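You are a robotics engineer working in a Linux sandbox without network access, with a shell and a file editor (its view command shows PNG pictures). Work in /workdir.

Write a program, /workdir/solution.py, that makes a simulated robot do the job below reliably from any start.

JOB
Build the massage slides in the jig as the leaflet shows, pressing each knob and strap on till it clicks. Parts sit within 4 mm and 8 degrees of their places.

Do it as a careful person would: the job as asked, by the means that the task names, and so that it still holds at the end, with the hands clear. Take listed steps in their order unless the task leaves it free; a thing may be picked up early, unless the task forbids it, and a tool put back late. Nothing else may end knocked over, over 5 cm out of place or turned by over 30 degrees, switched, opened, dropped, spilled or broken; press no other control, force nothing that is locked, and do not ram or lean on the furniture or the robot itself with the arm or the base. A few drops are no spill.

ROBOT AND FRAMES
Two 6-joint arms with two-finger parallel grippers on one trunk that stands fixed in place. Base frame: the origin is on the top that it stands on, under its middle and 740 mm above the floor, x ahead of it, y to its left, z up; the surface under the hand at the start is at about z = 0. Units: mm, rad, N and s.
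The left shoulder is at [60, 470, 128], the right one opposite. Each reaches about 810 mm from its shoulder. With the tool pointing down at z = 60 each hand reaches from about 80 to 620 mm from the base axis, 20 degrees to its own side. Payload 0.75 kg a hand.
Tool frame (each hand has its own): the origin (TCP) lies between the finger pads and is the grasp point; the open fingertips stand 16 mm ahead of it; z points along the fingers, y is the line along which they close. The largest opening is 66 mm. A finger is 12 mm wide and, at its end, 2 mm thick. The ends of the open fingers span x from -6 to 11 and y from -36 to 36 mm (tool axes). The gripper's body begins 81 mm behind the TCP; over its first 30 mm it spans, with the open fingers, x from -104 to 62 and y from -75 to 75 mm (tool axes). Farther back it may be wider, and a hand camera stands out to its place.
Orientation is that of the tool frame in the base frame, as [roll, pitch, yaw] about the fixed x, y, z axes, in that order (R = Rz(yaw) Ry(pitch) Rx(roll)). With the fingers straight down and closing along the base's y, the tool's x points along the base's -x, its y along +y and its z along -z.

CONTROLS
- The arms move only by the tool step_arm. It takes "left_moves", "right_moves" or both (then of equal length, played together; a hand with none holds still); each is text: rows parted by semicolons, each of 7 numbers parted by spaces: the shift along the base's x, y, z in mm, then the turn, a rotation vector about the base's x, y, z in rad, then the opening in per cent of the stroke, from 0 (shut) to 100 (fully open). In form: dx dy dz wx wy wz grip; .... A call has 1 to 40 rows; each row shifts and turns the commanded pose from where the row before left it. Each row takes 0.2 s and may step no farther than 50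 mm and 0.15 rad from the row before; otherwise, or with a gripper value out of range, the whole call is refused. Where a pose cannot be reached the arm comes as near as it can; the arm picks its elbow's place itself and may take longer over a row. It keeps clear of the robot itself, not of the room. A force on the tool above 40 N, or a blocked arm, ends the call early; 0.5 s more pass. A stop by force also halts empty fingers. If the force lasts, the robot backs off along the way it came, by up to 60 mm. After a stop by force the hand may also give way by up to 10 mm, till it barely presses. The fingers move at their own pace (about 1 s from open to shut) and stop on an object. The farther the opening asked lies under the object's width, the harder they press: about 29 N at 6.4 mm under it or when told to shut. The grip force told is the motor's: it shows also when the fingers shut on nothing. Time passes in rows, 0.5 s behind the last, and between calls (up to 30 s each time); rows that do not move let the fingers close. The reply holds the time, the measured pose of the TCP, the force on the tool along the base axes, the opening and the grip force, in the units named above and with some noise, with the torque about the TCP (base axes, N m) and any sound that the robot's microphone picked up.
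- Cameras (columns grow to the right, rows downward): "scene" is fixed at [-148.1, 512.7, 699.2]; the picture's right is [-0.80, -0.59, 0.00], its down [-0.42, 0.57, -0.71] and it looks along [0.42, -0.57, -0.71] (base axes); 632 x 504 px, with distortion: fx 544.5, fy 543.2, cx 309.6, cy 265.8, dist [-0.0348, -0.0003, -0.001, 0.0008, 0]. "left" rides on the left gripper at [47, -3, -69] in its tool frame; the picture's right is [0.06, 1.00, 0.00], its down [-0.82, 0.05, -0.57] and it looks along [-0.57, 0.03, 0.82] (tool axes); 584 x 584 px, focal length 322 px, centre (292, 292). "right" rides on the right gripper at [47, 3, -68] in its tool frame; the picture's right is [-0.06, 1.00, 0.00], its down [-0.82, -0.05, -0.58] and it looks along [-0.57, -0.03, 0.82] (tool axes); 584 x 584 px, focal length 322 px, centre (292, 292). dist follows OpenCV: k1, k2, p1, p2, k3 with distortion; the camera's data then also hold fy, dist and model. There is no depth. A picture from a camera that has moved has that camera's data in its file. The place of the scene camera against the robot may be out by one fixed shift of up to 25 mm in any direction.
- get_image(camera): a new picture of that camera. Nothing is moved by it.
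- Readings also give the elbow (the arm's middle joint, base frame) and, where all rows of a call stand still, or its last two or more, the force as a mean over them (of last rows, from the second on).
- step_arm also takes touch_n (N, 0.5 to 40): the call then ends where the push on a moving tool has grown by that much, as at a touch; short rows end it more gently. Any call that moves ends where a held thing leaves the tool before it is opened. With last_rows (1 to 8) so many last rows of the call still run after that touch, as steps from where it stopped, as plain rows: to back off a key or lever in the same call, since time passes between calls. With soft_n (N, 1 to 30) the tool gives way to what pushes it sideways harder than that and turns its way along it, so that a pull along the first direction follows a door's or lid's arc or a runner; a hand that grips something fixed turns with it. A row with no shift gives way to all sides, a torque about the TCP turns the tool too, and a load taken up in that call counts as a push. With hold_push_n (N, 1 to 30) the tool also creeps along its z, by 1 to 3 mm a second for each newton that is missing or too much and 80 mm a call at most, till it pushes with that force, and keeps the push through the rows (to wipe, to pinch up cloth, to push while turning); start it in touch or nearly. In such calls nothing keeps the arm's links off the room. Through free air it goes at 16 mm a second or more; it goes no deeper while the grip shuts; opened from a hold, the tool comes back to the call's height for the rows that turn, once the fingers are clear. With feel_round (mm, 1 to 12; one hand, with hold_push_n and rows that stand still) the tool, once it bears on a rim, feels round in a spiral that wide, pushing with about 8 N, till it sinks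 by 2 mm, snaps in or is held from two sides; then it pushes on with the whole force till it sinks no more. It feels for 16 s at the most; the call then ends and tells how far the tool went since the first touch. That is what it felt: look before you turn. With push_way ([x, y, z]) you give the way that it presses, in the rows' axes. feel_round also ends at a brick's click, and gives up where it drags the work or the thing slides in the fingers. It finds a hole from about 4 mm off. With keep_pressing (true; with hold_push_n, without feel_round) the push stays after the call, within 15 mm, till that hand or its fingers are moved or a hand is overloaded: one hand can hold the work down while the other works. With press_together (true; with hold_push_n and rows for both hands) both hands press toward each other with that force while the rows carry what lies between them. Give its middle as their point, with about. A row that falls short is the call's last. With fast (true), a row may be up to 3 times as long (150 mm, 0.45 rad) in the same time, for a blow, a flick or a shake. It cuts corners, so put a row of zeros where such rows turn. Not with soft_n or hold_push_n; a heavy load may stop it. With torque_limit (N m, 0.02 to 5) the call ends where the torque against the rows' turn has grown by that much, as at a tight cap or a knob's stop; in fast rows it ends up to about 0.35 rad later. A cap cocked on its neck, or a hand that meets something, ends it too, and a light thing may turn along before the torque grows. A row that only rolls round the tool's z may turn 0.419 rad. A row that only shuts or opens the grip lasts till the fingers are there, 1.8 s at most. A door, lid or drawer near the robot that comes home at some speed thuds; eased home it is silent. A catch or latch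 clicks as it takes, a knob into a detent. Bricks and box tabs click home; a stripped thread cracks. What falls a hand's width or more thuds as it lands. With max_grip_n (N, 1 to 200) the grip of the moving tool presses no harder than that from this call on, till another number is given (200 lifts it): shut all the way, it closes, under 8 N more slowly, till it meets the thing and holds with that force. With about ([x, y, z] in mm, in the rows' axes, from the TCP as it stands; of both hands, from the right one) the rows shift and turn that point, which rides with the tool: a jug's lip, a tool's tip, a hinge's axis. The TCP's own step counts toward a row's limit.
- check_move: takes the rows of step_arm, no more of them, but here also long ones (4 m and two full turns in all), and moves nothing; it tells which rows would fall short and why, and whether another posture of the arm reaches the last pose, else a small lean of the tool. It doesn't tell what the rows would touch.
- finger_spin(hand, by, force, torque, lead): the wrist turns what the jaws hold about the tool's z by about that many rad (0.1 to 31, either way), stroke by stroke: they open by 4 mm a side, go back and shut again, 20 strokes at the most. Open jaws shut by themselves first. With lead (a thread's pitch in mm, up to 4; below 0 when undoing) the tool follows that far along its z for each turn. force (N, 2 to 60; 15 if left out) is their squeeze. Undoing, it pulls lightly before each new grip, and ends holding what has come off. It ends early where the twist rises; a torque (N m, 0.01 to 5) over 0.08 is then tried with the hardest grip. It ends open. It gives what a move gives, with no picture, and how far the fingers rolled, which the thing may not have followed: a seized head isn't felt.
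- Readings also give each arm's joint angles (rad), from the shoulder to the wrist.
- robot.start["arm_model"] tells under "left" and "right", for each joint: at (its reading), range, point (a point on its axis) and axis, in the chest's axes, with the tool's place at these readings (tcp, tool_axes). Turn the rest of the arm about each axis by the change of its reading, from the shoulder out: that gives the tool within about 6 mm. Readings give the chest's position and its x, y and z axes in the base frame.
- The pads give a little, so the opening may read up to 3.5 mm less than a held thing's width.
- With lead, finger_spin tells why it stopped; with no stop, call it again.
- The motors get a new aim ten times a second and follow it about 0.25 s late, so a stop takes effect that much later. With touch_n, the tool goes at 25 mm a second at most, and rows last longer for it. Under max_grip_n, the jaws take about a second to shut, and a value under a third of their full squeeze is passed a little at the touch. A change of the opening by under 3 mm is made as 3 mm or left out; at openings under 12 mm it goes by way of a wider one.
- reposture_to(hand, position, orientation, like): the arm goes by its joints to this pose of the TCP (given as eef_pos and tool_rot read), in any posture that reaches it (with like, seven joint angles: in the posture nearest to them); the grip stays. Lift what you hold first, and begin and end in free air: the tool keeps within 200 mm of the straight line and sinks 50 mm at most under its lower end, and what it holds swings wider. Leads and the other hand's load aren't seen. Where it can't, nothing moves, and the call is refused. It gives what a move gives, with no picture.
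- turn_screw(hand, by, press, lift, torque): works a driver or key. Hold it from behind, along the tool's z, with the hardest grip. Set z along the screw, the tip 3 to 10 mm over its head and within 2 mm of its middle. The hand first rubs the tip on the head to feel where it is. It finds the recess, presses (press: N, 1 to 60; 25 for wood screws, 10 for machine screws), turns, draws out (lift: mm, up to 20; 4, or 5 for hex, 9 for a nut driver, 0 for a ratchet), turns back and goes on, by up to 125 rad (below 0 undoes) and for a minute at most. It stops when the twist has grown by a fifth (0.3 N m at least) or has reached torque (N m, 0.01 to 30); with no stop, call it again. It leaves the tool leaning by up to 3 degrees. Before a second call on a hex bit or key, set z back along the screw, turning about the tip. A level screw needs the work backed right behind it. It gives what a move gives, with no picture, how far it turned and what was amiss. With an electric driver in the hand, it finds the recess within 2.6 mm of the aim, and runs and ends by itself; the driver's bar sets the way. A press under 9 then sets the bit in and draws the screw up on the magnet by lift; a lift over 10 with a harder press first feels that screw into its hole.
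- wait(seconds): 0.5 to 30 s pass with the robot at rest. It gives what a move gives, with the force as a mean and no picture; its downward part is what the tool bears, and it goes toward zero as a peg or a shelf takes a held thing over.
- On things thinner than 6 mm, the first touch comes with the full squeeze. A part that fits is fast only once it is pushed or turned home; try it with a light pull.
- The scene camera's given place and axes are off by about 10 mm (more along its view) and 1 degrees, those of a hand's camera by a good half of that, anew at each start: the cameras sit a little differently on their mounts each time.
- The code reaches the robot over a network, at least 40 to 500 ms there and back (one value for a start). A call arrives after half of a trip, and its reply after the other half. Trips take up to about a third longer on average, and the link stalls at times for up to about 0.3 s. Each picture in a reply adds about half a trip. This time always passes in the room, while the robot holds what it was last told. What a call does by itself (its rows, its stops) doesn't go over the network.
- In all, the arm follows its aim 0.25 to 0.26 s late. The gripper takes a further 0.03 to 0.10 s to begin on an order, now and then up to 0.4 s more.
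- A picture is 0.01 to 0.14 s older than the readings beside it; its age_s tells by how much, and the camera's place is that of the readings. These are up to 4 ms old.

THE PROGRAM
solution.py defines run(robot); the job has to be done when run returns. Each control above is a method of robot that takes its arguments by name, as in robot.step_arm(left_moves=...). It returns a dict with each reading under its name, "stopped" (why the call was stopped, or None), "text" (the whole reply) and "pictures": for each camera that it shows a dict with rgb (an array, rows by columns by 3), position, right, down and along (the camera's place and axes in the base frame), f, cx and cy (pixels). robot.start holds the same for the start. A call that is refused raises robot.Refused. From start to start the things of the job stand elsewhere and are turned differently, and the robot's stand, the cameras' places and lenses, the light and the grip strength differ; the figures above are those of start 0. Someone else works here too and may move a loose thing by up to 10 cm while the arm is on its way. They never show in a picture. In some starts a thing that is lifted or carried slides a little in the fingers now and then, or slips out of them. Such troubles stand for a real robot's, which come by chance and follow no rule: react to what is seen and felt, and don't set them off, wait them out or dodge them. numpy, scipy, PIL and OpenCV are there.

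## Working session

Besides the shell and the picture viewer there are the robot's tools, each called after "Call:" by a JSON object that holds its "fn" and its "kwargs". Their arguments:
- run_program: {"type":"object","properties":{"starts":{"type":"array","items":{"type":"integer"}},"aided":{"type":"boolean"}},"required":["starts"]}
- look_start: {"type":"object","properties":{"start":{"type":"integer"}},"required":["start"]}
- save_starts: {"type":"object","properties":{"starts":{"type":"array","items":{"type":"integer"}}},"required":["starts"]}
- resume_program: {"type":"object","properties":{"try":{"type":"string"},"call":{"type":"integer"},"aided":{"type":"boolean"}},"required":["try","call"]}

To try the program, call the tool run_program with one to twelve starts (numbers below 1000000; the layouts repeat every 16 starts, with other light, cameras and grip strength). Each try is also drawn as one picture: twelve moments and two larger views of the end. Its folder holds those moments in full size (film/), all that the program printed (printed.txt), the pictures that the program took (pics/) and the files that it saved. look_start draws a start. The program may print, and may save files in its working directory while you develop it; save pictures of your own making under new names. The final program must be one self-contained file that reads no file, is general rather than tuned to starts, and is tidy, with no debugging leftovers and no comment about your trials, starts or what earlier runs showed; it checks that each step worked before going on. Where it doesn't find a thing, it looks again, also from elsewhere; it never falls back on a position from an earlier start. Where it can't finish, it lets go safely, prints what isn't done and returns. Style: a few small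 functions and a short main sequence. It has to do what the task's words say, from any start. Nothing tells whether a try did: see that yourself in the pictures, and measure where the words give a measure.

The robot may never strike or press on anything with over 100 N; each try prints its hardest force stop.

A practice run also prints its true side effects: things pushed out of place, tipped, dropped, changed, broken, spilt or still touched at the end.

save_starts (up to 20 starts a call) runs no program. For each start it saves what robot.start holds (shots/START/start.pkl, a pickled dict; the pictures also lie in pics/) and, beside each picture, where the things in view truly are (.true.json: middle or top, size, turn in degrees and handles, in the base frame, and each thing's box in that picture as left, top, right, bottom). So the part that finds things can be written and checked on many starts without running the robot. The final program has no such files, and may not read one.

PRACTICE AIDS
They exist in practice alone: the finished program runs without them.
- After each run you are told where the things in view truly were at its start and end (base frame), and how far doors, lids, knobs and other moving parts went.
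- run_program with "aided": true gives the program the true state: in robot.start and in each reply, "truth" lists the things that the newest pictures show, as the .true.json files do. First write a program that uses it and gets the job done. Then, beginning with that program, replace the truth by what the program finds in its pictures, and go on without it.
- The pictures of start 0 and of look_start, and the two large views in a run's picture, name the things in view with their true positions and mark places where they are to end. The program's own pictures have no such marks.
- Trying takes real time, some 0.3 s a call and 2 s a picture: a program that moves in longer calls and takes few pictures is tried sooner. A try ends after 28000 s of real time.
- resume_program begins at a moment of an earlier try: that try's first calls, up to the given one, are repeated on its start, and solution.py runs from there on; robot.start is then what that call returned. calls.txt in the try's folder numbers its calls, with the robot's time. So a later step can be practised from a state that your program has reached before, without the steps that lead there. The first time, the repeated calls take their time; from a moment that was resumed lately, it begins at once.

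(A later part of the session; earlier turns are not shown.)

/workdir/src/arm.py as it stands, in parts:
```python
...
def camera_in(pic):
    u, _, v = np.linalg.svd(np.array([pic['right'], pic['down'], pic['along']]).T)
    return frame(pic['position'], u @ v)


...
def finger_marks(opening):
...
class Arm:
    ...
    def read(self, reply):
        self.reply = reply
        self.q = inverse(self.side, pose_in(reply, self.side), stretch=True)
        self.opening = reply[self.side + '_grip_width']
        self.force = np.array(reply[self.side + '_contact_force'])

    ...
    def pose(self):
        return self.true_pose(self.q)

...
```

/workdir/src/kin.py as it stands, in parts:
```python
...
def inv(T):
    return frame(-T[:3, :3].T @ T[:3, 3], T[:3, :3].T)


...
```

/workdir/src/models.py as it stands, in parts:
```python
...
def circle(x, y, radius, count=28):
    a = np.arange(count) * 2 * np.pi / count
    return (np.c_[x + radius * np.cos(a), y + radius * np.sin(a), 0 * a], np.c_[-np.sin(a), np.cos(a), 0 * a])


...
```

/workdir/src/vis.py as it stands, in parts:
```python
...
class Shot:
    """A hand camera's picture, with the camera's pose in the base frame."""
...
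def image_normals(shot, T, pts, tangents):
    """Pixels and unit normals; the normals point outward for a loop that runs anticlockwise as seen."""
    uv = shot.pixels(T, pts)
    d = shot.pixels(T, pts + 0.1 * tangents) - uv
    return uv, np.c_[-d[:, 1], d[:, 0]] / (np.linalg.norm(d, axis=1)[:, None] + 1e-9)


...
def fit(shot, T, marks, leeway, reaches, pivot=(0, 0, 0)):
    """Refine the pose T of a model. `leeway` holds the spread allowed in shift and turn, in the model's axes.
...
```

Call:
{"fn": "run_program", "kwargs": {"starts": [5], "aided": true}}

```text
start 5: the program ran to its end; ended at 122 s after 46 calls; force stops 0; side effects: none; picture: runs/007_start5/film.png
truly, at the start (base frame, mm): left-foot massage sole middle [296.0, 90.0, 15.0], turned -69.0 degrees; right-foot massage sole middle [218.0, -741.0, 15.0], turned 35.0 degrees; large red knob middle [266.0, -117.0, 12.0], turned -84.0 degrees; ribbed green knob middle [314.0, -112.0, 11.0], turned -84.0 degrees; small white knob middle [261.0, -69.0, 11.0], turned -84.0 degrees; ribbed green knob middle [213.0, -75.0, 11.0], turned -84.0 degrees; large red knob middle [171.0, -128.0, 12.0], turned -84.0 degrees; ribbed green knob middle [218.0, -122.0, 11.0], turned -84.0 degrees; large red knob middle [309.0, -64.0, 12.0], turned -84.0 degrees; small white knob middle [165.0, -80.0, 11.0], turned -84.0 degrees; sandal strap middle [546.0, 51.0, 26.0], turned 91.0 degrees; large red knob middle [348.0, -527.0, 12.0], turned -91.0 degrees; ribbed green knob middle [253.0, -477.0, 11.0], turned -91.0 degrees; small white knob middle [252.0, -525.0, 11.0], turned -91.0 degrees; ribbed green knob middle [301.0, -478.0, 11.0], turned -91.0 degrees; large red knob middle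 [300.0, -526.0, 12.0], turned -91.0 degrees
truly, at the end (base frame, mm): left-foot massage sole middle [296.0, 90.0, 15.0], turned -69.0 degrees; right-foot massage sole middle [218.0, -741.0, 15.0], turned 35.0 degrees; large red knob middle [266.0, -117.0, 12.0], turned -84.0 degrees; ribbed green knob middle [314.0, -112.0, 11.0], turned -84.0 degrees; small white knob middle [261.0, -69.0, 11.0], turned -84.0 degrees; ribbed green knob middle [213.0, -75.0, 11.0], turned -84.0 degrees; large red knob middle [171.0, -128.0, 12.0], turned -84.0 degrees; ribbed green knob middle [218.0, -122.0, 11.0], turned -84.0 degrees; large red knob middle [309.0, -64.0, 12.0], turned -84.0 degrees; small white knob middle [165.0, -80.0, 11.0], turned -84.0 degrees; sandal strap middle [546.0, 51.0, 26.0], turned 91.0 degrees; large red knob middle [348.0, -527.0, 12.0], turned -91.0 degrees; ribbed green knob middle [253.0, -477.0, 11.0], turned -91.0 degrees; small white knob middle [252.0, -525.0, 11.0], turned -91.0 degrees; ribbed green knob middle [301.0, -478.0, 11.0], turned -91.0 degrees; large red knob middle [300.0, -526.0, 12.0], turned -91.0 degrees
left False [0. 0. 0.] [0. 0. 0.] [1. 1. 1.]
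right False [0. 0. 0.] [0. 0. 0.] [1. 1. 1.]
left 20 1.8 [ 0.3  3.   4.3 -1.3 -2.2 -3.7]
left 22 0.5 [-1.1  1.6  1.2  0.8  1.1 -0.5]
left 24 1.3 [-3.6 -1.5 -2.8  0.8  2.5 -3.3]
left 26 0.8 [-3.5  2.  -2.6  1.7 -0.  -3.8]
left 28 1.6 [-0.4  3.4 -0.3  2.2 -1.3  0.6]
left 30 1.4 [ 0.8 -1.3 -7.   0.1  0.6  1.1]
right 34 1.2 [-0.1  5.6  6.7  1.4 -4.3  0.5]
right 36 1.3 [ 0.6  1.5  3.6  1.6 -2.7  1.8]
right 38 2.2 [-1.3 -3.2  2.   1.6 -4.2  0.4]
right 40 1.8 [-1.5 -0.3 -0.8 -1.  -3.5  2.8]
right 42 2.0 [-1.2  4.5  4.9 -1.6 -3.3  2.3]
right 44 0.6 [-2.3  2.8  0.8  0.5 -0.8  2.1]
```

```bash
cd /workdir && ls -la . src tmp runs && cat build.sh
```

```text
.:
total 68
drwxr-xr-x  8 agent agent  4096 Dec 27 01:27 .
drwxr-xr-x 22 root  root   4096 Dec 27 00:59 ..
-rwxr-xr-x  1 agent agent   183 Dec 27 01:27 build.sh
-rw-r--r--  1 agent agent  1366 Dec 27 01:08 kin.py
drwxr-xr-x  2 agent agent  4096 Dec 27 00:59 pics
drwxr-xr-x  7 agent agent  4096 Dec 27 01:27 runs
drwxr-xr-x 22 agent agent  4096 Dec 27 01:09 shots
-rw-r--r--  1 agent agent 22607 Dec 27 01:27 solution.py
drwxr-xr-x  2 agent agent  4096 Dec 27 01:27 src
drwxr-xr-x  3 agent agent  4096 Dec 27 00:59 start0
drwxr-xr-x  2 agent agent  4096 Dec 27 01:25 tmp

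runs:
total 28
drwxr-xr-x 7 agent agent 4096 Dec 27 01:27 .
drwxr-xr-x 8 agent agent 4096 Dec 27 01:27 ..
drwxr-xr-x 3 agent agent 4096 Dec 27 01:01 002_start1
drwxr-xr-x 4 agent agent 4096 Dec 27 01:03 003_start0
drwxr-xr-x 4 agent agent 4096 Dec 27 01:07 004_start0
drwxr-xr-x 4 agent agent 4096 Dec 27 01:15 006_start9
drwxr-xr-x 4 agent agent 4096 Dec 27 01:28 007_start5

src:
total 48
drwxr-xr-x 2 agent agent 4096 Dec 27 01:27 .
drwxr-xr-x 8 agent agent 4096 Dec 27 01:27 ..
-rw-r--r-- 1 agent agent 8681 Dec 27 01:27 arm.py
-rw-r--r-- 1 agent agent 1184 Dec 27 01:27 dbg.py
-rw-r--r-- 1 agent agent 3589 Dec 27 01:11 exp1.py
-rw-r--r-- 1 agent agent 1392 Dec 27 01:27 exp2.py
-rw-r--r-- 1 agent agent 2608 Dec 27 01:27 kin.py
-rw-r--r-- 1 agent agent 2211 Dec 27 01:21 models.py
-rw-r--r-- 1 agent agent 6531 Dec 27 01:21 vis.py

tmp:
total 177112
drwxr-xr-x 2 agent agent     4096 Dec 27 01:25 .
drwxr-xr-x 8 agent agent     4096 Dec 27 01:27 ..
-rw-r--r-- 1 agent agent  4510192 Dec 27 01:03 a.png
-rw-r--r-- 1 agent agent  2590900 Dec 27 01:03 b.png
-rw-r--r-- 1 agent agent     2622 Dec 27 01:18 ba2.py
-rw-r--r-- 1 agent agent     2307 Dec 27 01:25 ba_fing.py
-rw-r--r-- 1 agent agent     2344 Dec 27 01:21 ba_jig.py
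-rw-r--r-- 1 agent agent     4407 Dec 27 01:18 ba_sole.py
-rw-r--r-- 1 agent agent     1194 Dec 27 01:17 base.py
-rw-r--r-- 1 agent agent   954175 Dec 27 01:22 c.png
-rw-r--r-- 1 agent agent     2168 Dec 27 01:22 cal.py
-rw-r--r-- 1 agent agent      726 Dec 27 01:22 j.py
-rw-r--r-- 1 agent agent 53586639 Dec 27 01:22 jig_ba.pkl
-rw-r--r-- 1 agent agent 53586639 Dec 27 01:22 jig_ba2.pkl
-rw-r--r-- 1 agent agent  2937562 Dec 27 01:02 left0.png
-rw-r--r-- 1 agent agent  2832914 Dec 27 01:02 left1.png
-rw-r--r-- 1 agent agent      946 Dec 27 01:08 reach.py
-rw-r--r-- 1 agent agent  2995443 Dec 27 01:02 right0.png
-rw-r--r-- 1 agent agent  3047031 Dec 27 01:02 right1.png
-rw-r--r-- 1 agent agent  2429412 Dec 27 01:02 scene0.png
-rw-r--r-- 1 agent agent  2361353 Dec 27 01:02 scene1.png
-rw-r--r-- 1 agent agent 16490611 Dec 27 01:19 sole2.pkl
-rw-r--r-- 1 agent agent 20610362 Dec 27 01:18 sole_ba.pkl
-rw-r--r-- 1 agent agent 12355328 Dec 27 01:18 sole_tex.npy
#!/bin/bash
# usage: build.sh part1 part2 ...
cd /workdir; for p in "$@"; do cat src/$p.py; done > solution.py; python3 -c "import ast;ast.parse(open('/workdir/solution.py').read())"
```

```bash
cd /workdir && cat src/kin.py src/vis.py src/models.py
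```

```text
import numpy as np
import cv2
from scipy import ndimage, optimize

# ---------------------------------------------------------------- geometry

def turn(vec):
    return cv2.Rodrigues(np.asarray(vec, float))[0]


def turn_of(R):
    return cv2.Rodrigues(np.ascontiguousarray(R, float))[0].ravel()


def frame(p=(0, 0, 0), R=None):
    T = np.eye(4)
    T[:3, 3] = p
    if R is not None:
        T[:3, :3] = R
    return T


def rot_x(a):
    return np.array([[1, 0, 0], [0, np.cos(a), -np.sin(a)], [0, np.sin(a), np.cos(a)]])


def rot_y(a):
    return np.array([[np.cos(a), 0, np.sin(a)], [0, 1, 0], [-np.sin(a), 0, np.cos(a)]])


def rot_z(a):
    return np.array([[np.cos(a), -np.sin(a), 0], [np.sin(a), np.cos(a), 0], [0, 0, 1]])


def inv(T):
    return frame(-T[:3, :3].T @ T[:3, 3], T[:3, :3].T)


def apply(T, pts):
    return np.asarray(pts, float) @ T[:3, :3].T + T[:3, 3]


def wrap(a):
    return (a + np.pi) % (2 * np.pi) - np.pi


def tool_down(yaw, lean=0.0):
    """Fingers down; the camera looks toward `yaw`; a positive lean swings it toward the vertical."""
    return rot_z(yaw) @ rot_y(lean) @ np.diag([-1.0, 1.0, -1.0])


# ---------------------------------------------------------------- arm kinematics

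UPPER_ARM, FOREARM, HAND = 305.9, 300.0, 199.7
SHOULDER = {'left': np.array([60.0, 470.0, 128.0]), 'right': np.array([60.0, -470.0, 128.0])}
WRIST_TO_TOOL = np.array([[0, 0, 1.0], [0, 1.0, 0], [-1.0, 0, 0]])


def forward(side, q):
    """Tool pose for joints (waist, upper-arm rise, elbow bend, forearm roll, wrist bend, wrist roll)."""
    upper = rot_z(q[0]) @ rot_y(-q[1])
    fore = upper @ rot_y(q[2])
    hand = fore @ rot_x(q[3]) @ rot_y(q[4]) @ rot_x(q[5])
    p = SHOULDER[side] + UPPER_ARM * upper[:, 0] + FOREARM * fore[:, 0] + HAND * hand[:, 0]
    return frame(p, hand @ WRIST_TO_TOOL)


def inverse(side, T, stretch=False):
    """Joints for a tool pose with the elbow up. If it is too far: None, or with `stretch` the straight arm."""
    hand = T[:3, :3] @ WRIST_TO_TOOL.T
    d = T[:3, 3] - HAND * hand[:, 0] - SHOULDER[side]
    c = (d @ d - UPPER_ARM ** 2 - FOREARM ** 2) / (2 * UPPER_ARM * FOREARM)
    if abs(c) > 1 and not stretch:
        return None
    c = np.clip(c, -1, 1)
    waist, bend = np.arctan2(d[1], d[0]), np.arccos(c)
    rise = np.arctan2(d[2], np.hypot(d[0], d[1])) + np.arctan2(FOREARM * np.sin(bend), UPPER_ARM + FOREARM * c)
    W = (rot_z(waist) @ rot_y(bend - rise)).T @ hand
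    return np.array([waist, rise, bend, np.arctan2(W[1, 0], -W[2, 0]),
                     np.arccos(np.clip(W[0, 0], -1, 1)), np.arctan2(W[0, 1], W[0, 2])])


# ---------------------------------------------------------------- pictures and model fitting

class Shot:
    """A hand camera's picture, with the camera's pose in the base frame."""

    def __init__(self, pic, pose, white=(1, 1, 1)):
        self.rgb = pic['rgb'].astype(np.float32) / np.float32(white)
        self.pose, self.f, self.centre = pose, pic['f'], np.array([pic['cx'], pic['cy']]) - 0.5
        self.free = np.ones(self.rgb.shape[:2], np.uint8)

    def pixels(self, T, pts):
        """Pixels of points given in the frame T."""
        p = apply(inv(self.pose) @ T, pts)
        return np.clip(p[..., :2] / np.maximum(p[..., 2:], 1.0) * self.f + self.centre, -3e3, 3e3)

    def at(self, image, uv, border=cv2.BORDER_REPLICATE):
        uv = uv.astype(np.float32)
        return cv2.remap(image, uv[..., 0], uv[..., 1], cv2.INTER_LINEAR, borderMode=border)

    def sees(self, uv):
        return self.at(self.free, uv.reshape(1, -1, 2), cv2.BORDER_CONSTANT).reshape(uv.shape[:-1]) > 0

    def on_plane(self, uv, z):
        ray = self.pose[:3, :3] @ np.r_[(np.asarray(uv) - self.centre) / self.f, 1]
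        return self.pose[:3, 3] + ray * (z - self.pose[2, 3]) / min(ray[2], -1e-3)


class Solid:
    """A closed surface, given as a grid of points that wraps round in both directions."""

    def __init__(self, grid, spacing=2.5):
        self.grid = g = np.asarray(grid, float)
        self.quads = np.stack([g, np.roll(g, -1, 0), np.roll(g, (-1, -1), (0, 1)), np.roll(g, -1, 1)], 2)
        self.normals = np.cross(self.quads[:, :, 2] - self.quads[:, :, 0], self.quads[:, :, 3] - self.quads[:, :, 1])
        self.spacing = spacing

    def mask(self, shot, T):
        mask = np.zeros(shot.free.shape, np.uint8)
        for quad in (shot.pixels(T, self.quads.reshape(-1, 4, 3)) * 8).astype(np.int32):
            cv2.fillConvexPoly(mask, quad, 1, shift=3)
        return mask

    def contour(self, shot, T):
        """Points and tangents of the outline as seen, running so that the inside is on the first side."""
        eye = (inv(T) @ shot.pose)[:3, 3]
        front = ((eye - self.quads.mean(2)) * self.normals).sum(2) > 1e-9
        a, b = [], []
        for axis in (0, 1):
            edge = front != np.roll(front, 1, axis)
            a.append(self.grid[edge])
            b.append(np.roll(self.grid, -1, 1 - axis)[edge])
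        a, b = np.vstack(a), np.vstack(b)
        pts, tangents = along_segments(a, b, self.spacing)
        uv, normal = image_normals(shot, T, pts, tangents)
        mask = self.mask(shot, T)
        first, second = (shot.at(mask, (uv + s * normal)[None])[0] > 0 for s in (-2, 2))
        keep = first != second
        return pts[keep], (tangents * np.where(first, 1, -1)[:, None])[keep]


def along_segments(a, b, spacing):
    count = np.ceil(np.linalg.norm(b - a, axis=1) / spacing - 0.05).astype(int)
    i = np.repeat(np.arange(len(a)), count)
    t = (np.arange(len(i)) - np.repeat(np.cumsum(count) - count, count) + 0.5) / count[i]
    d = (b - a)[i]
    return a[i] + t[:, None] * d, d / np.linalg.norm(d, axis=1)[:, None]


def along_loop(loop, spacing):
    return along_segments(loop, np.roll(loop, -1, 0), spacing)


def image_normals(shot, T, pts, tangents):
    """Pixels and unit normals; the normals point outward for a loop that runs anticlockwise as seen."""
    uv = shot.pixels(T, pts)
    d = shot.pixels(T, pts + 0.1 * tangents) - uv
    return uv, np.c_[-d[:, 1], d[:, 0]] / (np.linalg.norm(d, axis=1)[:, None] + 1e-9)


def find_marks(shot, T, pts, tangents, weights, is_line, reach):
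    """Look across each model point for a dark line, or for an edge where the weighted colour falls outward."""
    uv, normal = image_normals(shot, T, pts, tangents)
    seen = shot.sees(uv - 3 * normal) & shot.sees(uv + 3 * normal)
    pts, uv, normal = pts[seen], uv[seen], normal[seen]
    if not len(pts):
        return pts, uv, normal, np.zeros(0, bool)
    step = np.arange(-reach - 4, reach + 4.1, 0.5)
    line = uv[:, None] + step[None, :, None] * normal[:, None]
    side = (normal[:, ::-1] * [1, -1])[:, None]
    rgb = sum(shot.at(shot.rgb, line + k * side) for k in (-1, 0, 1)) / 3
    level = ndimage.maximum_filter1d(rgb.mean(2), 11, axis=1) + 10
    slope = ndimage.gaussian_filter1d(rgb @ np.float32(weights), 2.0, axis=1, order=2 if is_line else 1)
    signal = (slope if is_line else -slope) / level
    weak = 0.0015 if is_line else 0.008
    signal = (signal * shot.sees(line))[:, 7:-7]
    i = np.clip((signal * (1 - 0.4 * (step[7:-7] / reach) ** 2)).argmax(1), 1, signal.shape[1] - 2)
    rows = np.arange(len(pts))
    for _ in range(2):
        i = np.clip(i + np.sign(signal[rows, i + 1] - signal[rows, i - 1]).astype(int)
                    * (np.maximum(signal[rows, i + 1], signal[rows, i - 1]) > signal[rows, i]), 1, signal.shape[1] - 2)
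    a, b, c = (signal[rows, i + k] for k in (-1, 0, 1))
    shift = step[7:-7][i] + 0.25 * np.clip((a - c) / np.minimum(a - 2 * b + c, -1e-9), -1, 1)
    return pts, uv + shift[:, None] * normal, normal, (b >= a) & (b >= c) & (b > weak)


def fit(shot, T, marks, leeway, reaches, pivot=(0, 0, 0)):
    """Refine the pose T of a model. `leeway` holds the spread allowed in shift and turn, in the model's axes.

    Returns the pose, the share of the visible marks that agree with it, and how many do."""
    start = T = T @ frame(pivot)
    back = frame(-np.asarray(pivot, float))
    stiff = np.diag(1 / np.asarray(leeway, float) ** 2)
    for reach in reaches:
        found = [find_marks(shot, T @ back, *m, reach) for m in marks(shot, T @ back) if len(m[0])]
        if sum(f[3].sum() for f in found) < 6:
            return start @ back, 0.0, 0
        pts, goal, normal, ok = (np.concatenate(x) for x in zip(*found))
        pts = pts - pivot
        for scale in reach * np.array([0.6, 0.35, 0.2, 0.15]):
            C = inv(shot.pose) @ T
            p = apply(C, pts)
            miss = ((goal - shot.pixels(T, pts)) * normal).sum(1)
            g = np.c_[normal, -(normal * p[:, :2]).sum(1) / p[:, 2]] * shot.f / p[:, 2:] @ C[:3, :3]
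            J = np.c_[g, np.cross(pts, g)]
            w = ok / (1 + (miss / (scale + 0.2)) ** 2) ** 2 / (1 + reach / 4) ** 2
            D = inv(start) @ T
            x = np.linalg.solve(J.T @ (w[:, None] * J) + stiff,
                                J.T @ (w * miss) - stiff @ np.r_[D[:3, 3], turn_of(D[:3, :3])])
            T = T @ frame(x[:3], turn(x[3:]))
    good = ok & (abs(miss) < 1.2)
    return T @ back, good.mean(), int(good.sum())


# ---------------------------------------------------------------- the parts

BRIGHT, DARK, WARM = (1 / 3, 1 / 3, 1 / 3), (-1 / 3, -1 / 3, -1 / 3), (1, 0, -1)
MIRROR = {'right': 1, 'left': -1}

# A right sole, seen from above with the toe toward +y; its origin lies in its top face.
SOLE_HEIGHT = 22.0
PEGS = [(0, -94.5, 'red'), (0, -58.5, 'green'), (-4, -24.5, 'white'), (4, 8.5, 'green'),
        (-17, 42.5, 'red'), (17, 42.5, 'green'), (-16, 83.5, 'red'), (18, 79.5, 'white')]
RING_RADIUS = {'red': 13.86, 'green': 11.6, 'white': 9.86}
SLOT_X, SLOT_Y, SLOT_HALF = 36.45, 40.5, (2.47, 20.45)
SEAM = np.array([
    (0, -118.5), (9.9, -117.9), (19, -113.9), (24.8, -105.9), (28, -96.4), (28.9, -86.5), (28.2, -76.5),
    (27.2, -66.6), (26.5, -56.6), (26.1, -46.6), (27.1, -36.7), (28.3, -26.8), (29.7, -16.9), (32, -7.2),
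    (34.9, 2.4), (37.9, 11.9), (41, 21.4), (42.6, 31.3), (42.9, 41.2), (43.1, 51.2), (42.6, 61.2), (41.4, 71.1),
    (39.4, 80.9), (36.3, 90.4), (31.5, 99.2), (25.2, 106.9), (17.3, 112.9), (8, 116.4), (-1.9, 117.4),
    (-11.9, 116.8), (-21.3, 113.6), (-29.3, 107.7), (-35.3, 99.7), (-39.3, 90.6), (-41.7, 80.9), (-42.9, 71),
    (-43.4, 61), (-43.2, 51), (-42.8, 41), (-42.1, 31.1), (-40.2, 21.3), (-36.9, 11.9), (-33.6, 2.5), (-30.3, -7),
    (-27.9, -16.7), (-26.6, -26.6), (-25.8, -36.5), (-25.1, -46.5), (-25.6, -56.5), (-26.7, -66.4),
    (-27.9, -76.3), (-28.4, -86.3), (-27.7, -96.3), (-24.7, -105.8), (-19, -113.8), (-9.9, -117.8)])


def sole_loop(foot, grow=0.0, z=0.0):
    """The printed seam of a sole, anticlockwise, moved outward by `grow`."""
    p = (SEAM * [MIRROR[foot], 1])[::MIRROR[foot]]
    d = np.roll(p, -1, 0) - np.roll(p, 1, 0)
    p = p + grow * d[:, ::-1] * [1, -1] / np.linalg.norm(d, axis=1)[:, None]
    return np.c_[p, np.full(len(p), z)]


def box_loop(x, y, half, z=0.0):
    return np.array([(x + a * half[0], y + b * half[1], z) for a, b in ((-1, -1), (1, -1), (1, 1), (-1, 1))])


def circle(x, y, radius, count=28):
    a = np.arange(count) * 2 * np.pi / count
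    return (np.c_[x + radius * np.cos(a), y + radius * np.sin(a), 0 * a], np.c_[-np.sin(a), np.cos(a), 0 * a])


def joined(parts):
    return tuple(np.vstack(x) for x in zip(*parts))
```

```bash
cd /workdir && cat src/arm.py src/dbg.py src/exp2.py
```

```text
# ---------------------------------------------------------------- the arms

FULL_OPENING = 66.0
JOINT_LOW = np.array([-2.9, 0.25, 0.3, -2.9, 0.3, -2.93])
JOINT_HIGH = np.array([2.9, 3.0, 2.8, 2.9, 2.1, 2.93])


class Trouble(Exception):
    """A step did not work."""


def pose_in(reply, side):
    roll, pitch, yaw = reply[side + '_tool_rot']
    return frame(reply[side + '_eef_pos'], rot_z(yaw) @ rot_y(pitch) @ rot_x(roll))


def camera_in(pic):
    u, _, v = np.linalg.svd(np.array([pic['right'], pic['down'], pic['along']]).T)
    return frame(pic['position'], u @ v)


def nudge(x):
    return frame(x[:3], turn(x[3:]))


def finger_points(opening, s):
    """Corners of one finger in the tool frame: its tip first, then points along its long edges."""
    p = np.array([(8.1, 0, 16), (-1.7, 0, 16), (8.1, 1.5, 16), (-15.9, 3.9, -24), (14, 15.1, -14),
                  (-24, 6, -47), (19, 5.5, -40), (20, 29, -44), (-24, 60, -47), (17, 45, -30)], float)
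    return (p + [0, opening / 2, 0]) * [1, s, 1]


def finger_marks(opening):
    edges = []
    for s in (-1, 1):
        near, far, outer, far_base, outer_base = finger_points(opening, s)[:5]
        a, b = np.array([far_base, far, outer]), np.array([far, near, outer + 0.6 * (outer_base - outer)])
        edges.append(along_segments(*(a, b)[::s], 1.0))
    return lambda shot, T: [(*joined(edges), DARK, False)]


class Arm:
    """One arm. Poses given to it and taken from it are true ones: the errors of its readings are allowed for."""

    def __init__(self, robot, side):
        self.robot, self.side = robot, side
        self.errors = np.zeros(12)      # six joint offsets, then a shift and turn of the tool
        self.sag = np.zeros(6)          # how far the joints rest from where resting_band expects them
        self.white = np.ones(3)
        self.grip = FULL_OPENING
        self.read(robot.start)
        self.aim = self.q.copy()
        self.stated_mount = inv(pose_in(robot.start, side)) @ camera_in(robot.start['pictures'][side])
        self.mount = self.stated_mount

    def read(self, reply):
        self.reply = reply
        self.q = inverse(self.side, pose_in(reply, self.side), stretch=True)
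        self.opening = reply[self.side + '_grip_width']
        self.force = np.array(reply[self.side + '_contact_force'])

    def true_pose(self, q, errors=None):
        errors = self.errors if errors is None else errors
        return forward(self.side, q + errors[:6]) @ nudge(errors[6:])

    @property
    def pose(self):
        return self.true_pose(self.q)

    def joints(self, T):
        """Joint readings that put the tool at T, or None if it cannot get there with room to spare."""
        q = inverse(self.side, T @ inv(nudge(self.errors[6:])))
        if q is None or (q - self.errors[:6] < JOINT_LOW).any() or (q - self.errors[:6] > JOINT_HIGH).any():
            return None
        return q - self.errors[:6]

    def resting_band(self, q):
        """Middle and half width of the range in which each joint comes to rest, counted from its aim."""
        lever = (UPPER_ARM * np.cos(q[1]) + FOREARM * np.cos(q[1] - q[2])) / 1000
        middle = np.array([0, 0.003 - 0.055 * lever, 0.006, 0, -0.001, 0])
        half = np.array([0.003, 0.005 + 0.023 * lever, 0.006, 0.002, 0.004, 0.002])
        return middle + self.sag, half

    def send(self, aims, hold=1, **options):
        """Command a series of joint aims, by rows that keep within the robot's limits."""
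        grip = 100 * self.grip / FULL_OPENING
        rows, last = [], self.aim
        for aim in aims:
            a, b = forward(self.side, last), forward(self.side, aim)
            n = int(max(1, np.ceil(np.linalg.norm(b[:3, 3] - a[:3, 3]) / 30), np.ceil(abs(aim - last).sum() / 0.14),
                        np.ceil(abs(aim - last)[:3].sum() / 0.07)))
            for i in range(1, n + 1):
                b = forward(self.side, last + (aim - last) * i / n)
                rows.append([*(b[:3, 3] - a[:3, 3]), *turn_of(b[:3, :3] @ a[:3, :3].T), grip])
                a = b
            last = aim
        rows += [[0] * 6 + [grip]] * hold
        self.aim, self.heard = last, ''
        for i in range(0, len(rows), 40):
            text = '; '.join(' '.join('%.6f' % v for v in row) for row in rows[i:i + 40])
            self.read(self.robot.step_arm(**{self.side + '_moves': text}, **options))
            self.heard += self.reply['text']
            if self.reply['stopped'] or 'out of reach' in self.reply['text']:
                self.aim = self.q.copy()
                return False
        return True

    def follow(self, path, hold=1, **options):
        """Run through joint positions, aiming past each by what gravity and friction will hold back."""
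        aims, last, aim = [], self.q, self.aim
        for q in path:
            middle, half = self.resting_band(q)
            way = np.where(abs(q - last) > 0.0007, np.sign(q - last), 0)
            aim = np.where(way != 0, q - middle + way * half, np.clip(aim, q - middle - half, q - middle + half))
            aims.append(aim)
            last = q
        before = self.q
        done = self.send(aims, hold, **options)
        if done:
            self.sag += 0.8 * np.where(way != 0, self.q - last, 0).clip(-0.02, 0.02)
        return done

    def line_to(self, T):
        start = self.pose
        shift, swing = T[:3, 3] - start[:3, 3], turn_of(T[:3, :3] @ start[:3, :3].T)
        n = int(max(1, np.ceil(np.linalg.norm(shift) / 20), np.ceil(np.linalg.norm(swing) / 0.1)))
        return [self.joints(frame(start[:3, 3] + shift * t, turn(swing * t) @ start[:3, :3]))
                for t in np.arange(1, n + 1) / n]

    def miss(self, T):
        return np.linalg.norm(self.pose[:3, 3] - T[:3, 3])

    def settle(self, T, within):
        for _ in range(7):
            if self.miss(T) <= within:
                return
            if not self.follow([self.joints(T)]):
                raise Trouble('the %s arm was stopped' % self.side)

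    def move(self, T, within=4.0):
        """Go straight to T."""
        path = self.line_to(T)
        if path[-1] is None:
            raise Trouble('the %s arm cannot reach its goal' % self.side)
        if not self.follow([q for q in path if q is not None]):
            raise Trouble('the %s arm was stopped' % self.side)
        self.settle(T, within)

    def swing(self, T, within=6.0):
        """Go to T by the joints, keeping the tool's height on a straight slope."""
        goal, z = self.joints(T), self.pose[2, 3]
        if goal is None:
            raise Trouble('the %s arm cannot reach its goal' % self.side)
        path = []
        n = int(np.ceil(abs(goal - self.q).sum() / 0.14))
        for t in np.arange(1, n) / n:
            q = self.q + t * (goal - self.q)
            step = self.true_pose(q)
            step[2, 3] = z + t * (T[2, 3] - z)
            level = self.joints(step)
            path.append(q if level is None else level)
        if not self.follow(path + [goal]):
            raise Trouble('the %s arm was stopped' % self.side)
        self.settle(T, within)

    def set_grip(self, opening, **options):
        self.grip = float(np.clip(opening, 0, FULL_OPENING))
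        self.send([], hold=4, **options)

    def look(self):
        pic = self.robot.get_image(camera=self.side)['pictures'][self.side]
        q = inverse(self.side, camera_in(pic) @ inv(self.stated_mount), stretch=True)
        shot = Shot(pic, self.true_pose(q) @ self.mount, self.white)
        shot.q, shot.tool, shot.arm = q, self.true_pose(q), self
        for s in (-1, 1):
            corners = shot.pixels(shot.tool, finger_points(self.opening, s)).astype(np.int32)
            cv2.fillConvexPoly(shot.free, cv2.convexHull(corners), 0)
        shot.free = cv2.erode(shot.free, np.ones((7, 7), np.uint8), borderValue=0)
        return shot

    def learn_camera(self, shots):
        """Find where the camera sits against the open fingers, and what the table's colour looks like to it."""
        shot = shots[0]
        pixels = np.vstack([s.rgb[:200:4, ::4].reshape(-1, 3) for s in shots])
        shot.rgb, shot.free[:] = np.max([s.rgb for s in shots], 0), 1
        T, share, _ = fit(shot, shot.tool, finger_marks(self.opening), [10] * 3 + [0.008] * 3,
                          (45, 45, 30, 20, 10, 5, 3, 2))
        if share < 0.7:
            return False
        self.mount = inv(T) @ shot.pose
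        tint = pixels / (pixels.mean(1, keepdims=True) + 1)
        table = (np.ptp(tint, axis=1) < 0.3) & (pixels.mean(1) > 0.75 * np.percentile(pixels.mean(1), 90))
        self.white = self.white * np.median(pixels[table], 0) / 180
        return True


import pickle as _pk, time as _tm
class Logged:
    """dev only: records every call"""
    def __init__(self, robot):
        self._r = robot; self.start = robot.start; self.Refused = robot.Refused; self.log = []; self.n = 0; self.truth = robot.start.get('truth')
    def __getattr__(self, name):
        def call(**k):
            r = getattr(self._r, name)(**k); self.n += 1
            if r.get('truth'): self.truth = r['truth']
            if r.get('stopped') or 'out of reach' in r['text']:
                print('   [call %d]' % self.n, r['stopped'], [l for l in r['text'].split('\n') if 'reach' in l])
            return r
        return call
def dump(name, x):
    with open(name, 'wb') as f: _pk.dump(x, f)
def pack(shot):
    return dict(rgb=(shot.rgb*np.float32(shot.arm.white)).round().clip(0,255).astype(np.uint8), white=shot.arm.white.copy(), pose=shot.pose.copy(), q=shot.q.copy(), tool=shot.tool.copy(),
                side=shot.arm.side, free=np.packbits(shot.free), mount=shot.arm.mount.copy(), opening=shot.arm.opening, truth=shot.arm.robot.truth, n=shot.arm.robot.n, errors=shot.arm.errors.copy())
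np.set_printoptions(suppress=True, linewidth=200, precision=2)


def run(robot):
    robot = Logged(robot); rad = np.radians
    arms = {s: Arm(robot, s) for s in ('left', 'right')}
    shots = []
    for a in arms.values():
        sg = -MIRROR[a.side]
        T = a.pose; T[2, 3] = 250
        a.swing(frame([300, sg * 430, 260], tool_down(0)))
        T = a.pose
        a.read(robot.reposture_to(hand=a.side, position=T[:3, 3].tolist(), orientation=[np.pi, 0, np.pi]))
        a.aim = inverse(a.side, frame(T[:3, 3], tool_down(0))); a.sag[:] = 0
        cal = []
        for yaw in (-50, 0, 50):
            a.swing(frame([330, sg * 430, 250], tool_down(rad(yaw)))); cal.append(a.look())
        print(a.side, a.learn_camera(cal), (inv(a.stated_mount) @ a.mount)[:3, 3], np.degrees(turn_of((inv(a.stated_mount) @ a.mount)[:3, :3])), a.white)
        a.swing(frame([300, sg * 560, 260], tool_down(0)))
    for a in arms.values():
        sg = -MIRROR[a.side]
        for x, y, z, lean in ((280, 620, 250, 20), (400, 620, 250, 0), (400, 350, 250, 0), (280, 350, 250, 20), (250, 120, 230, 15), (360, 100, 230, 0)):
            T = frame([x, sg * y, z], tool_down(0, rad(lean)))
            if a.joints(T) is None: print('skip', x, y); continue
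            a.swing(T); shots.append(pack(a.look())); print(a.side, robot.n, a.miss(T).round(1), (a.sag * 1000).round(1))
        a.swing(frame([300, sg * 560, 260], tool_down(0)))
    dump('shots.pkl', shots)
```

```bash
cd /workdir && ls runs/007_start5 runs/007_start5/pics && cat runs/007_start5/printed.txt && cat tmp/base.py && cat tmp/ba_fing.py && cat runs/007_start5/pics/*left*.json | head -50
```

```text
runs/007_start5:
calls.txt
film
film.png
pics
printed.txt
shots.pkl
solution.py

runs/007_start5/pics:
000_left.json
000_left.png
000_right.json
000_right.png
000_scene.json
000_scene.png
005_left.json
005_left.png
008_left.json
008_left.png
010_left.json
010_left.png
017_right.json
017_right.png
019_right.json
019_right.png
022_right.json
022_right.png
026_left.json
026_left.png
028_left.json
028_left.png
031_left.json
031_left.png
033_left.json
033_left.png
036_left.json
036_left.png
038_left.json
038_left.png
044_right.json
044_right.png
047_right.json
047_right.png
050_right.json
050_right.png
052_right.json
052_right.png
055_right.json
055_right.png
057_right.json
057_right.png
left False [0. 0. 0.] [0. 0. 0.] [1. 1. 1.]
right False [0. 0. 0.] [0. 0. 0.] [1. 1. 1.]
left 20 1.8 [ 0.3  3.   4.3 -1.3 -2.2 -3.7]
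left 22 0.5 [-1.1  1.6  1.2  0.8  1.1 -0.5]
left 24 1.3 [-3.6 -1.5 -2.8  0.8  2.5 -3.3]
left 26 0.8 [-3.5  2.  -2.6  1.7 -0.  -3.8]
left 28 1.6 [-0.4  3.4 -0.3  2.2 -1.3  0.6]
left 30 1.4 [ 0.8 -1.3 -7.   0.1  0.6  1.1]
right 34 1.2 [-0.1  5.6  6.7  1.4 -4.3  0.5]
right 36 1.3 [ 0.6  1.5  3.6  1.6 -2.7  1.8]
right 38 2.2 [-1.3 -3.2  2.   1.6 -4.2  0.4]
right 40 1.8 [-1.5 -0.3 -0.8 -1.  -3.5  2.8]
right 42 2.0 [-1.2  4.5  4.9 -1.6 -3.3  2.3]
right 44 0.6 [-2.3  2.8  0.8  0.5 -0.8  2.1]
import sys,pickle,json; sys.path.insert(0,'/workdir')
exec(open('/workdir/src/kin.py').read())
from scipy.spatial.transform import Rotation as Rot
np.set_printoptions(suppress=True,linewidth=200)
def meas(r,h):
    return frame(r[h+'_eef_pos'],Rot.from_euler('xyz',r[h+'_tool_rot']).as_matrix())
def camT(p):
    R=np.array([p['right'],p['down'],p['along']]).T; u,_,v=np.linalg.svd(R)
    return frame(p['position'],u@v)
def proj(Tco,X,f=322.1,c=292.):
    P=apply(Tco,X); return P[...,:2]/P[...,2:]*f+c-.5
def rect(rgb,Tco,xr,yr,s,z=0):
    xs=np.arange(xr[0],xr[1],1/s); ys=np.arange(yr[1],yr[0],-1/s)
    X=np.stack([*np.meshgrid(xs,ys),np.full((len(ys),len(xs)),z)],-1)
    uv=proj(Tco,X).astype(np.float32)
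    return cv2.remap(rgb,uv[...,0],uv[...,1],cv2.INTER_CUBIC)
def grid(im,xr,yr,s,step=20):
    im=im.copy()
    for x in range(int(np.ceil(xr[0]/step)*step),int(xr[1]),step):
        u=int((x-xr[0])*s); cv2.line(im,(u,0),(u,8),(0,0,255)); cv2.putText(im,str(x),(u-10,20),0,.35,(0,0,255))
    for y in range(int(np.ceil(yr[0]/step)*step),int(yr[1]),step):
        v=int((yr[1]-y)*s); cv2.line(im,(0,v),(8,v),(0,0,255)); cv2.putText(im,str(y),(10,v+4),0,.35,(0,0,255))
    return im
exec(open('/workdir/tmp/base.py').read()); exec(open('src/vis.py').read()); exec(open('src/models.py').read())
log=pickle.load(open('runs/006_start9/log.pkl','rb'))
def dT(x): return frame(x[:3],turn(x[3:]))
def corners(rgb):
    g=rgb.astype(np.float32).mean(2); g=cv2.resize(g,None,fx=4,fy=4,interpolation=cv2.INTER_CUBIC)
    bg=np.median(g[700:820]); m=(g<(bg+35)/2).astype(np.uint8); m[:780]=0; m[2200:]=0
    cs=sorted(cv2.findContours(m,cv2.RETR_EXTERNAL,cv2.CHAIN_APPROX_NONE)[0],key=cv2.contourArea)[-2:]
    cs=sorted(cs,key=lambda c:c[:,0,0].mean())
    return [(c[:,0]+.5)/4-.5 for c in cs]
data=[]
for e in log:
    if e['kind']=='pic' and e['tag']=='finger' and e['r'][e['h']+'_grip_width']>19:
        data.append((e['h'],e['r'][e['h']+'_grip_width'],corners(e['pic']['rgb']),inv(meas(e['r'],e['h']))@camT(e['pic'])))
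XN={d[0]:d[3] for d in data}
def segs(p,w,s):
    A=np.array([p[0],s*(w/2+p[1]),16]);B=np.array([-6,s*(w/2+p[1]),16+p[2]]);C=np.array([p[3],s*(w/2+p[4]),-24])
    A2=np.array([p[0],s*(w/2+p[5]),16]);D=np.array([p[6],s*(w/2+p[7]),-14])
    return [(A,B),(B,C),(A2,D),(A,A2)]
p0=np.array([5,0,0,-8,0,1.3,17,12.]); x0=np.r_[p0,-7.2,-1.5,-1.5,0,0,0,8.4,2.8,-1.4,0,0,0]
from scipy.spatial import cKDTree
trees=[[cKDTree(c) for c in d[2]] for d in data]
def res(x,show=False):
    out=[]
    for (h,w,cs,_),tr in zip(data,trees):
        X=XN[h]@dT(x[8:14] if h=='left' else x[14:20])
        for k,s in enumerate((-1,1)):
            for j,(a,b) in enumerate(segs(x[:8],w,s)):
                t=np.linspace(.15,.85,6) if j!=3 else np.array([.5])
                if j==2: t=np.linspace(.05,.6,6)
                P=a+t[:,None]*(b-a); uv=proj(inv(X),P); d=proj(inv(X),P+.01*(b-a))-uv; n=np.c_[-d[:,1],d[:,0]]/np.linalg.norm(d,axis=1)[:,None]
                q=cs[k][tr[k].query(uv,5)[1]].mean(1); out.append(((q-uv)*n).sum(1))
    return np.r_[np.concatenate(out),x[11:14]*30,x[17:20]*30,(x[12]+x[18])*0,(x[11]+x[17])*3000]
x=x0
for fs in (10,3,1,.3):
    s=optimize.least_squares(res,x,loss='cauchy' if fs<5 else 'soft_l1',f_scale=fs,x_scale='jac',diff_step=None,max_nfev=40); x=s.x
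    print(np.median(abs(s.fun)).round(3),np.percentile(abs(s.fun),90).round(2),x[:8].round(2),x[8:11].round(2),np.degrees(x[11:14]).round(2),x[14:17].round(2),np.degrees(x[17:]).round(2))
print(XN)
{"position": [349.3, 466.0, 334.5], "right": [-0.0611, 0.9981, 0.004], "down": [0.8213, 0.048, 0.5684], "along": [0.5672, 0.0381, -0.8227], "f": 322.1, "cx": 292.0, "cy": 292.0, "age_s": 0.128}{"position": [296.6, 464.7, 318.4], "right": [0.7234, 0.6904, 0.0009], "down": [0.5651, -0.593, 0.5736], "along": [0.3966, -0.4144, -0.8191], "f": 322.1, "cx": 292.0, "cy": 292.0, "age_s": 0.128}{"position": [283.0, 426.6, 318.4], "right": [-0.0565, 0.9984, 0.0039], "down": [0.8146, 0.0438, 0.5784], "along": [0.5773, 0.0358, -0.8158], "f": 322.1, "cx": 292.0, "cy": 292.0, "age_s": 0.138}{"position": [302.7, 390.9, 318.3], "right": [-0.8001, 0.5999, -0.0026], "down": [0.4873, 0.6525, 0.5803], "along": [0.3499, 0.463, -0.8144], "f": 322.1, "cx": 292.0, "cy": 292.0, "age_s": 0.109}{"position": [256.5, 616.4, 330.0], "right": [-0.0568, 0.9982, 0.0213], "down": [0.9621, 0.049, 0.268], "along": [0.2665, 0.0356, -0.9632], "f": 322.1, "cx": 292.0, "cy": 292.0, "age_s": 0.139}{"position": [352.9, 616.3, 318.7], "right": [-0.0548, 0.9985, 0.0026], "down": [0.8185, 0.0434, 0.5728], "along": [0.5718, 0.0336, -0.8197], "f": 322.1, "cx": 292.0, "cy": 292.0, "age_s": 0.113}{"position": [352.9, 345.3, 318.3], "right": [-0.0604, 0.9982, 0.0016], "down": [0.8161, 0.0485, 0.5759], "along": [0.5748, 0.0361, -0.8176], "f": 322.1, "cx": 292.0, "cy": 292.0, "age_s": 0.121}{"position": [257.9, 346.7, 331.1], "right": [-0.0566, 0.9982, 0.0172], "down": [0.9633, 0.05, 0.2634], "along": [0.2621, 0.0316, -0.9645], "f": 322.1, "cx": 292.0, "cy": 292.0, "age_s": 0.131}{"position": [222.9, 117.8, 308.1], "right": [-0.0551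, 0.9984, 0.014], "down": [0.9376, 0.047, 0.3447], "along": [0.3435, 0.0322, -0.9387], "f": 322.1, "cx": 292.0, "cy": 292.0, "age_s": 0.124}{"position": [313.7, 95.6, 297.9], "right": [-0.0604, 0.9982, -0.0009], "down": [0.8168, 0.05, 0.5748], "along": [0.5738, 0.034, -0.8183], "f": 322.1, "cx": 292.0, "cy": 292.0, "age_s": 0.114}
```

```bash
cd /workdir && cat > tmp/lib.py <<'EOF'
import sys,pickle,json,glob
for _p in ('kin','vis','models','arm'): exec(open('/workdir/src/%s.py'%_p).read())
np.set_printoptions(suppress=True,linewidth=200,precision=2)
def loadpic(path):
    p=json.load(open(path.replace('.png','.json'))); p['rgb']=cv2.imread(path)[...,::-1].copy(); return p
def save(name,rgb): cv2.imwrite('/workdir/tmp/'+name,np.clip(rgb,0,255).astype(np.uint8)[...,::-1])
def tile(ims,n):
    h=max(i.shape[0] for i in ims); w=max(i.shape[1] for i in ims)
    ims=[np.pad(i,((0,h-i.shape[0]),(0,w-i.shape[1]),(0,0))) for i in ims]
    ims+= [np.zeros_like(ims[0])]*(-len(ims)%n)
    return np.vstack([np.hstack(ims[i:i+n]) for i in range(0,len(ims),n)])
EOF
cat > tmp/t1.py <<'EOF'
exec(open('/workdir/tmp/lib.py').read())
S=pickle.load(open('runs/007_start5/shots.pkl','rb'))
out=[]
for side,ids in (('left',(5,8,10)),('right',(17,19,22))):
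    mount=[s for s in S if s['side']==side][0]['mount']
    shots=[]
    for i in ids:
        p=loadpic('runs/007_start5/pics/%03d_%s.png'%(i,side)); s=Shot(p,camera_in(p)); s.tool=s.pose@inv(mount); shots.append(s)
    shot=shots[0]; shot.rgb=np.max([s.rgb for s in shots],0)
    T,share,n=fit(shot, shot.tool, finger_marks(66), [10] * 3 + [0.008] * 3,(45, 45, 30, 20, 10, 5, 3, 2))
    print(share,n,inv(shot.tool)@T)
    im=shot.rgb.copy()
    for TT,c in ((shot.tool,(255,0,0)),(T,(0,255,0))):
        pts,tg,_,_=finger_marks(66)(shot,TT)[0]
        uv,nr=image_normals(shot,TT,pts,tg)
        for u,n in zip(uv,nr): cv2.line(im,tuple(u.astype(int)),tuple((u+4*n).astype(int)),c); cv2.circle(im,tuple(u.astype(int)),1,c)
    out.append(im)
save('a.png',tile(out,2))
EOF
python3 tmp/t1.py
```

```text
0.14189189189189189 21 [[  1.     0.     0.    12.11]
 [ -0.     1.    -0.     1.9 ]
 [ -0.     0.     1.   -14.17]
 [  0.     0.     0.     1.  ]]
0.08108108108108109 12 [[ 1.    0.    0.   13.43]
 [-0.    1.   -0.   -3.24]
 [-0.    0.    1.   -4.43]
 [ 0.    0.    0.    1.  ]]
```

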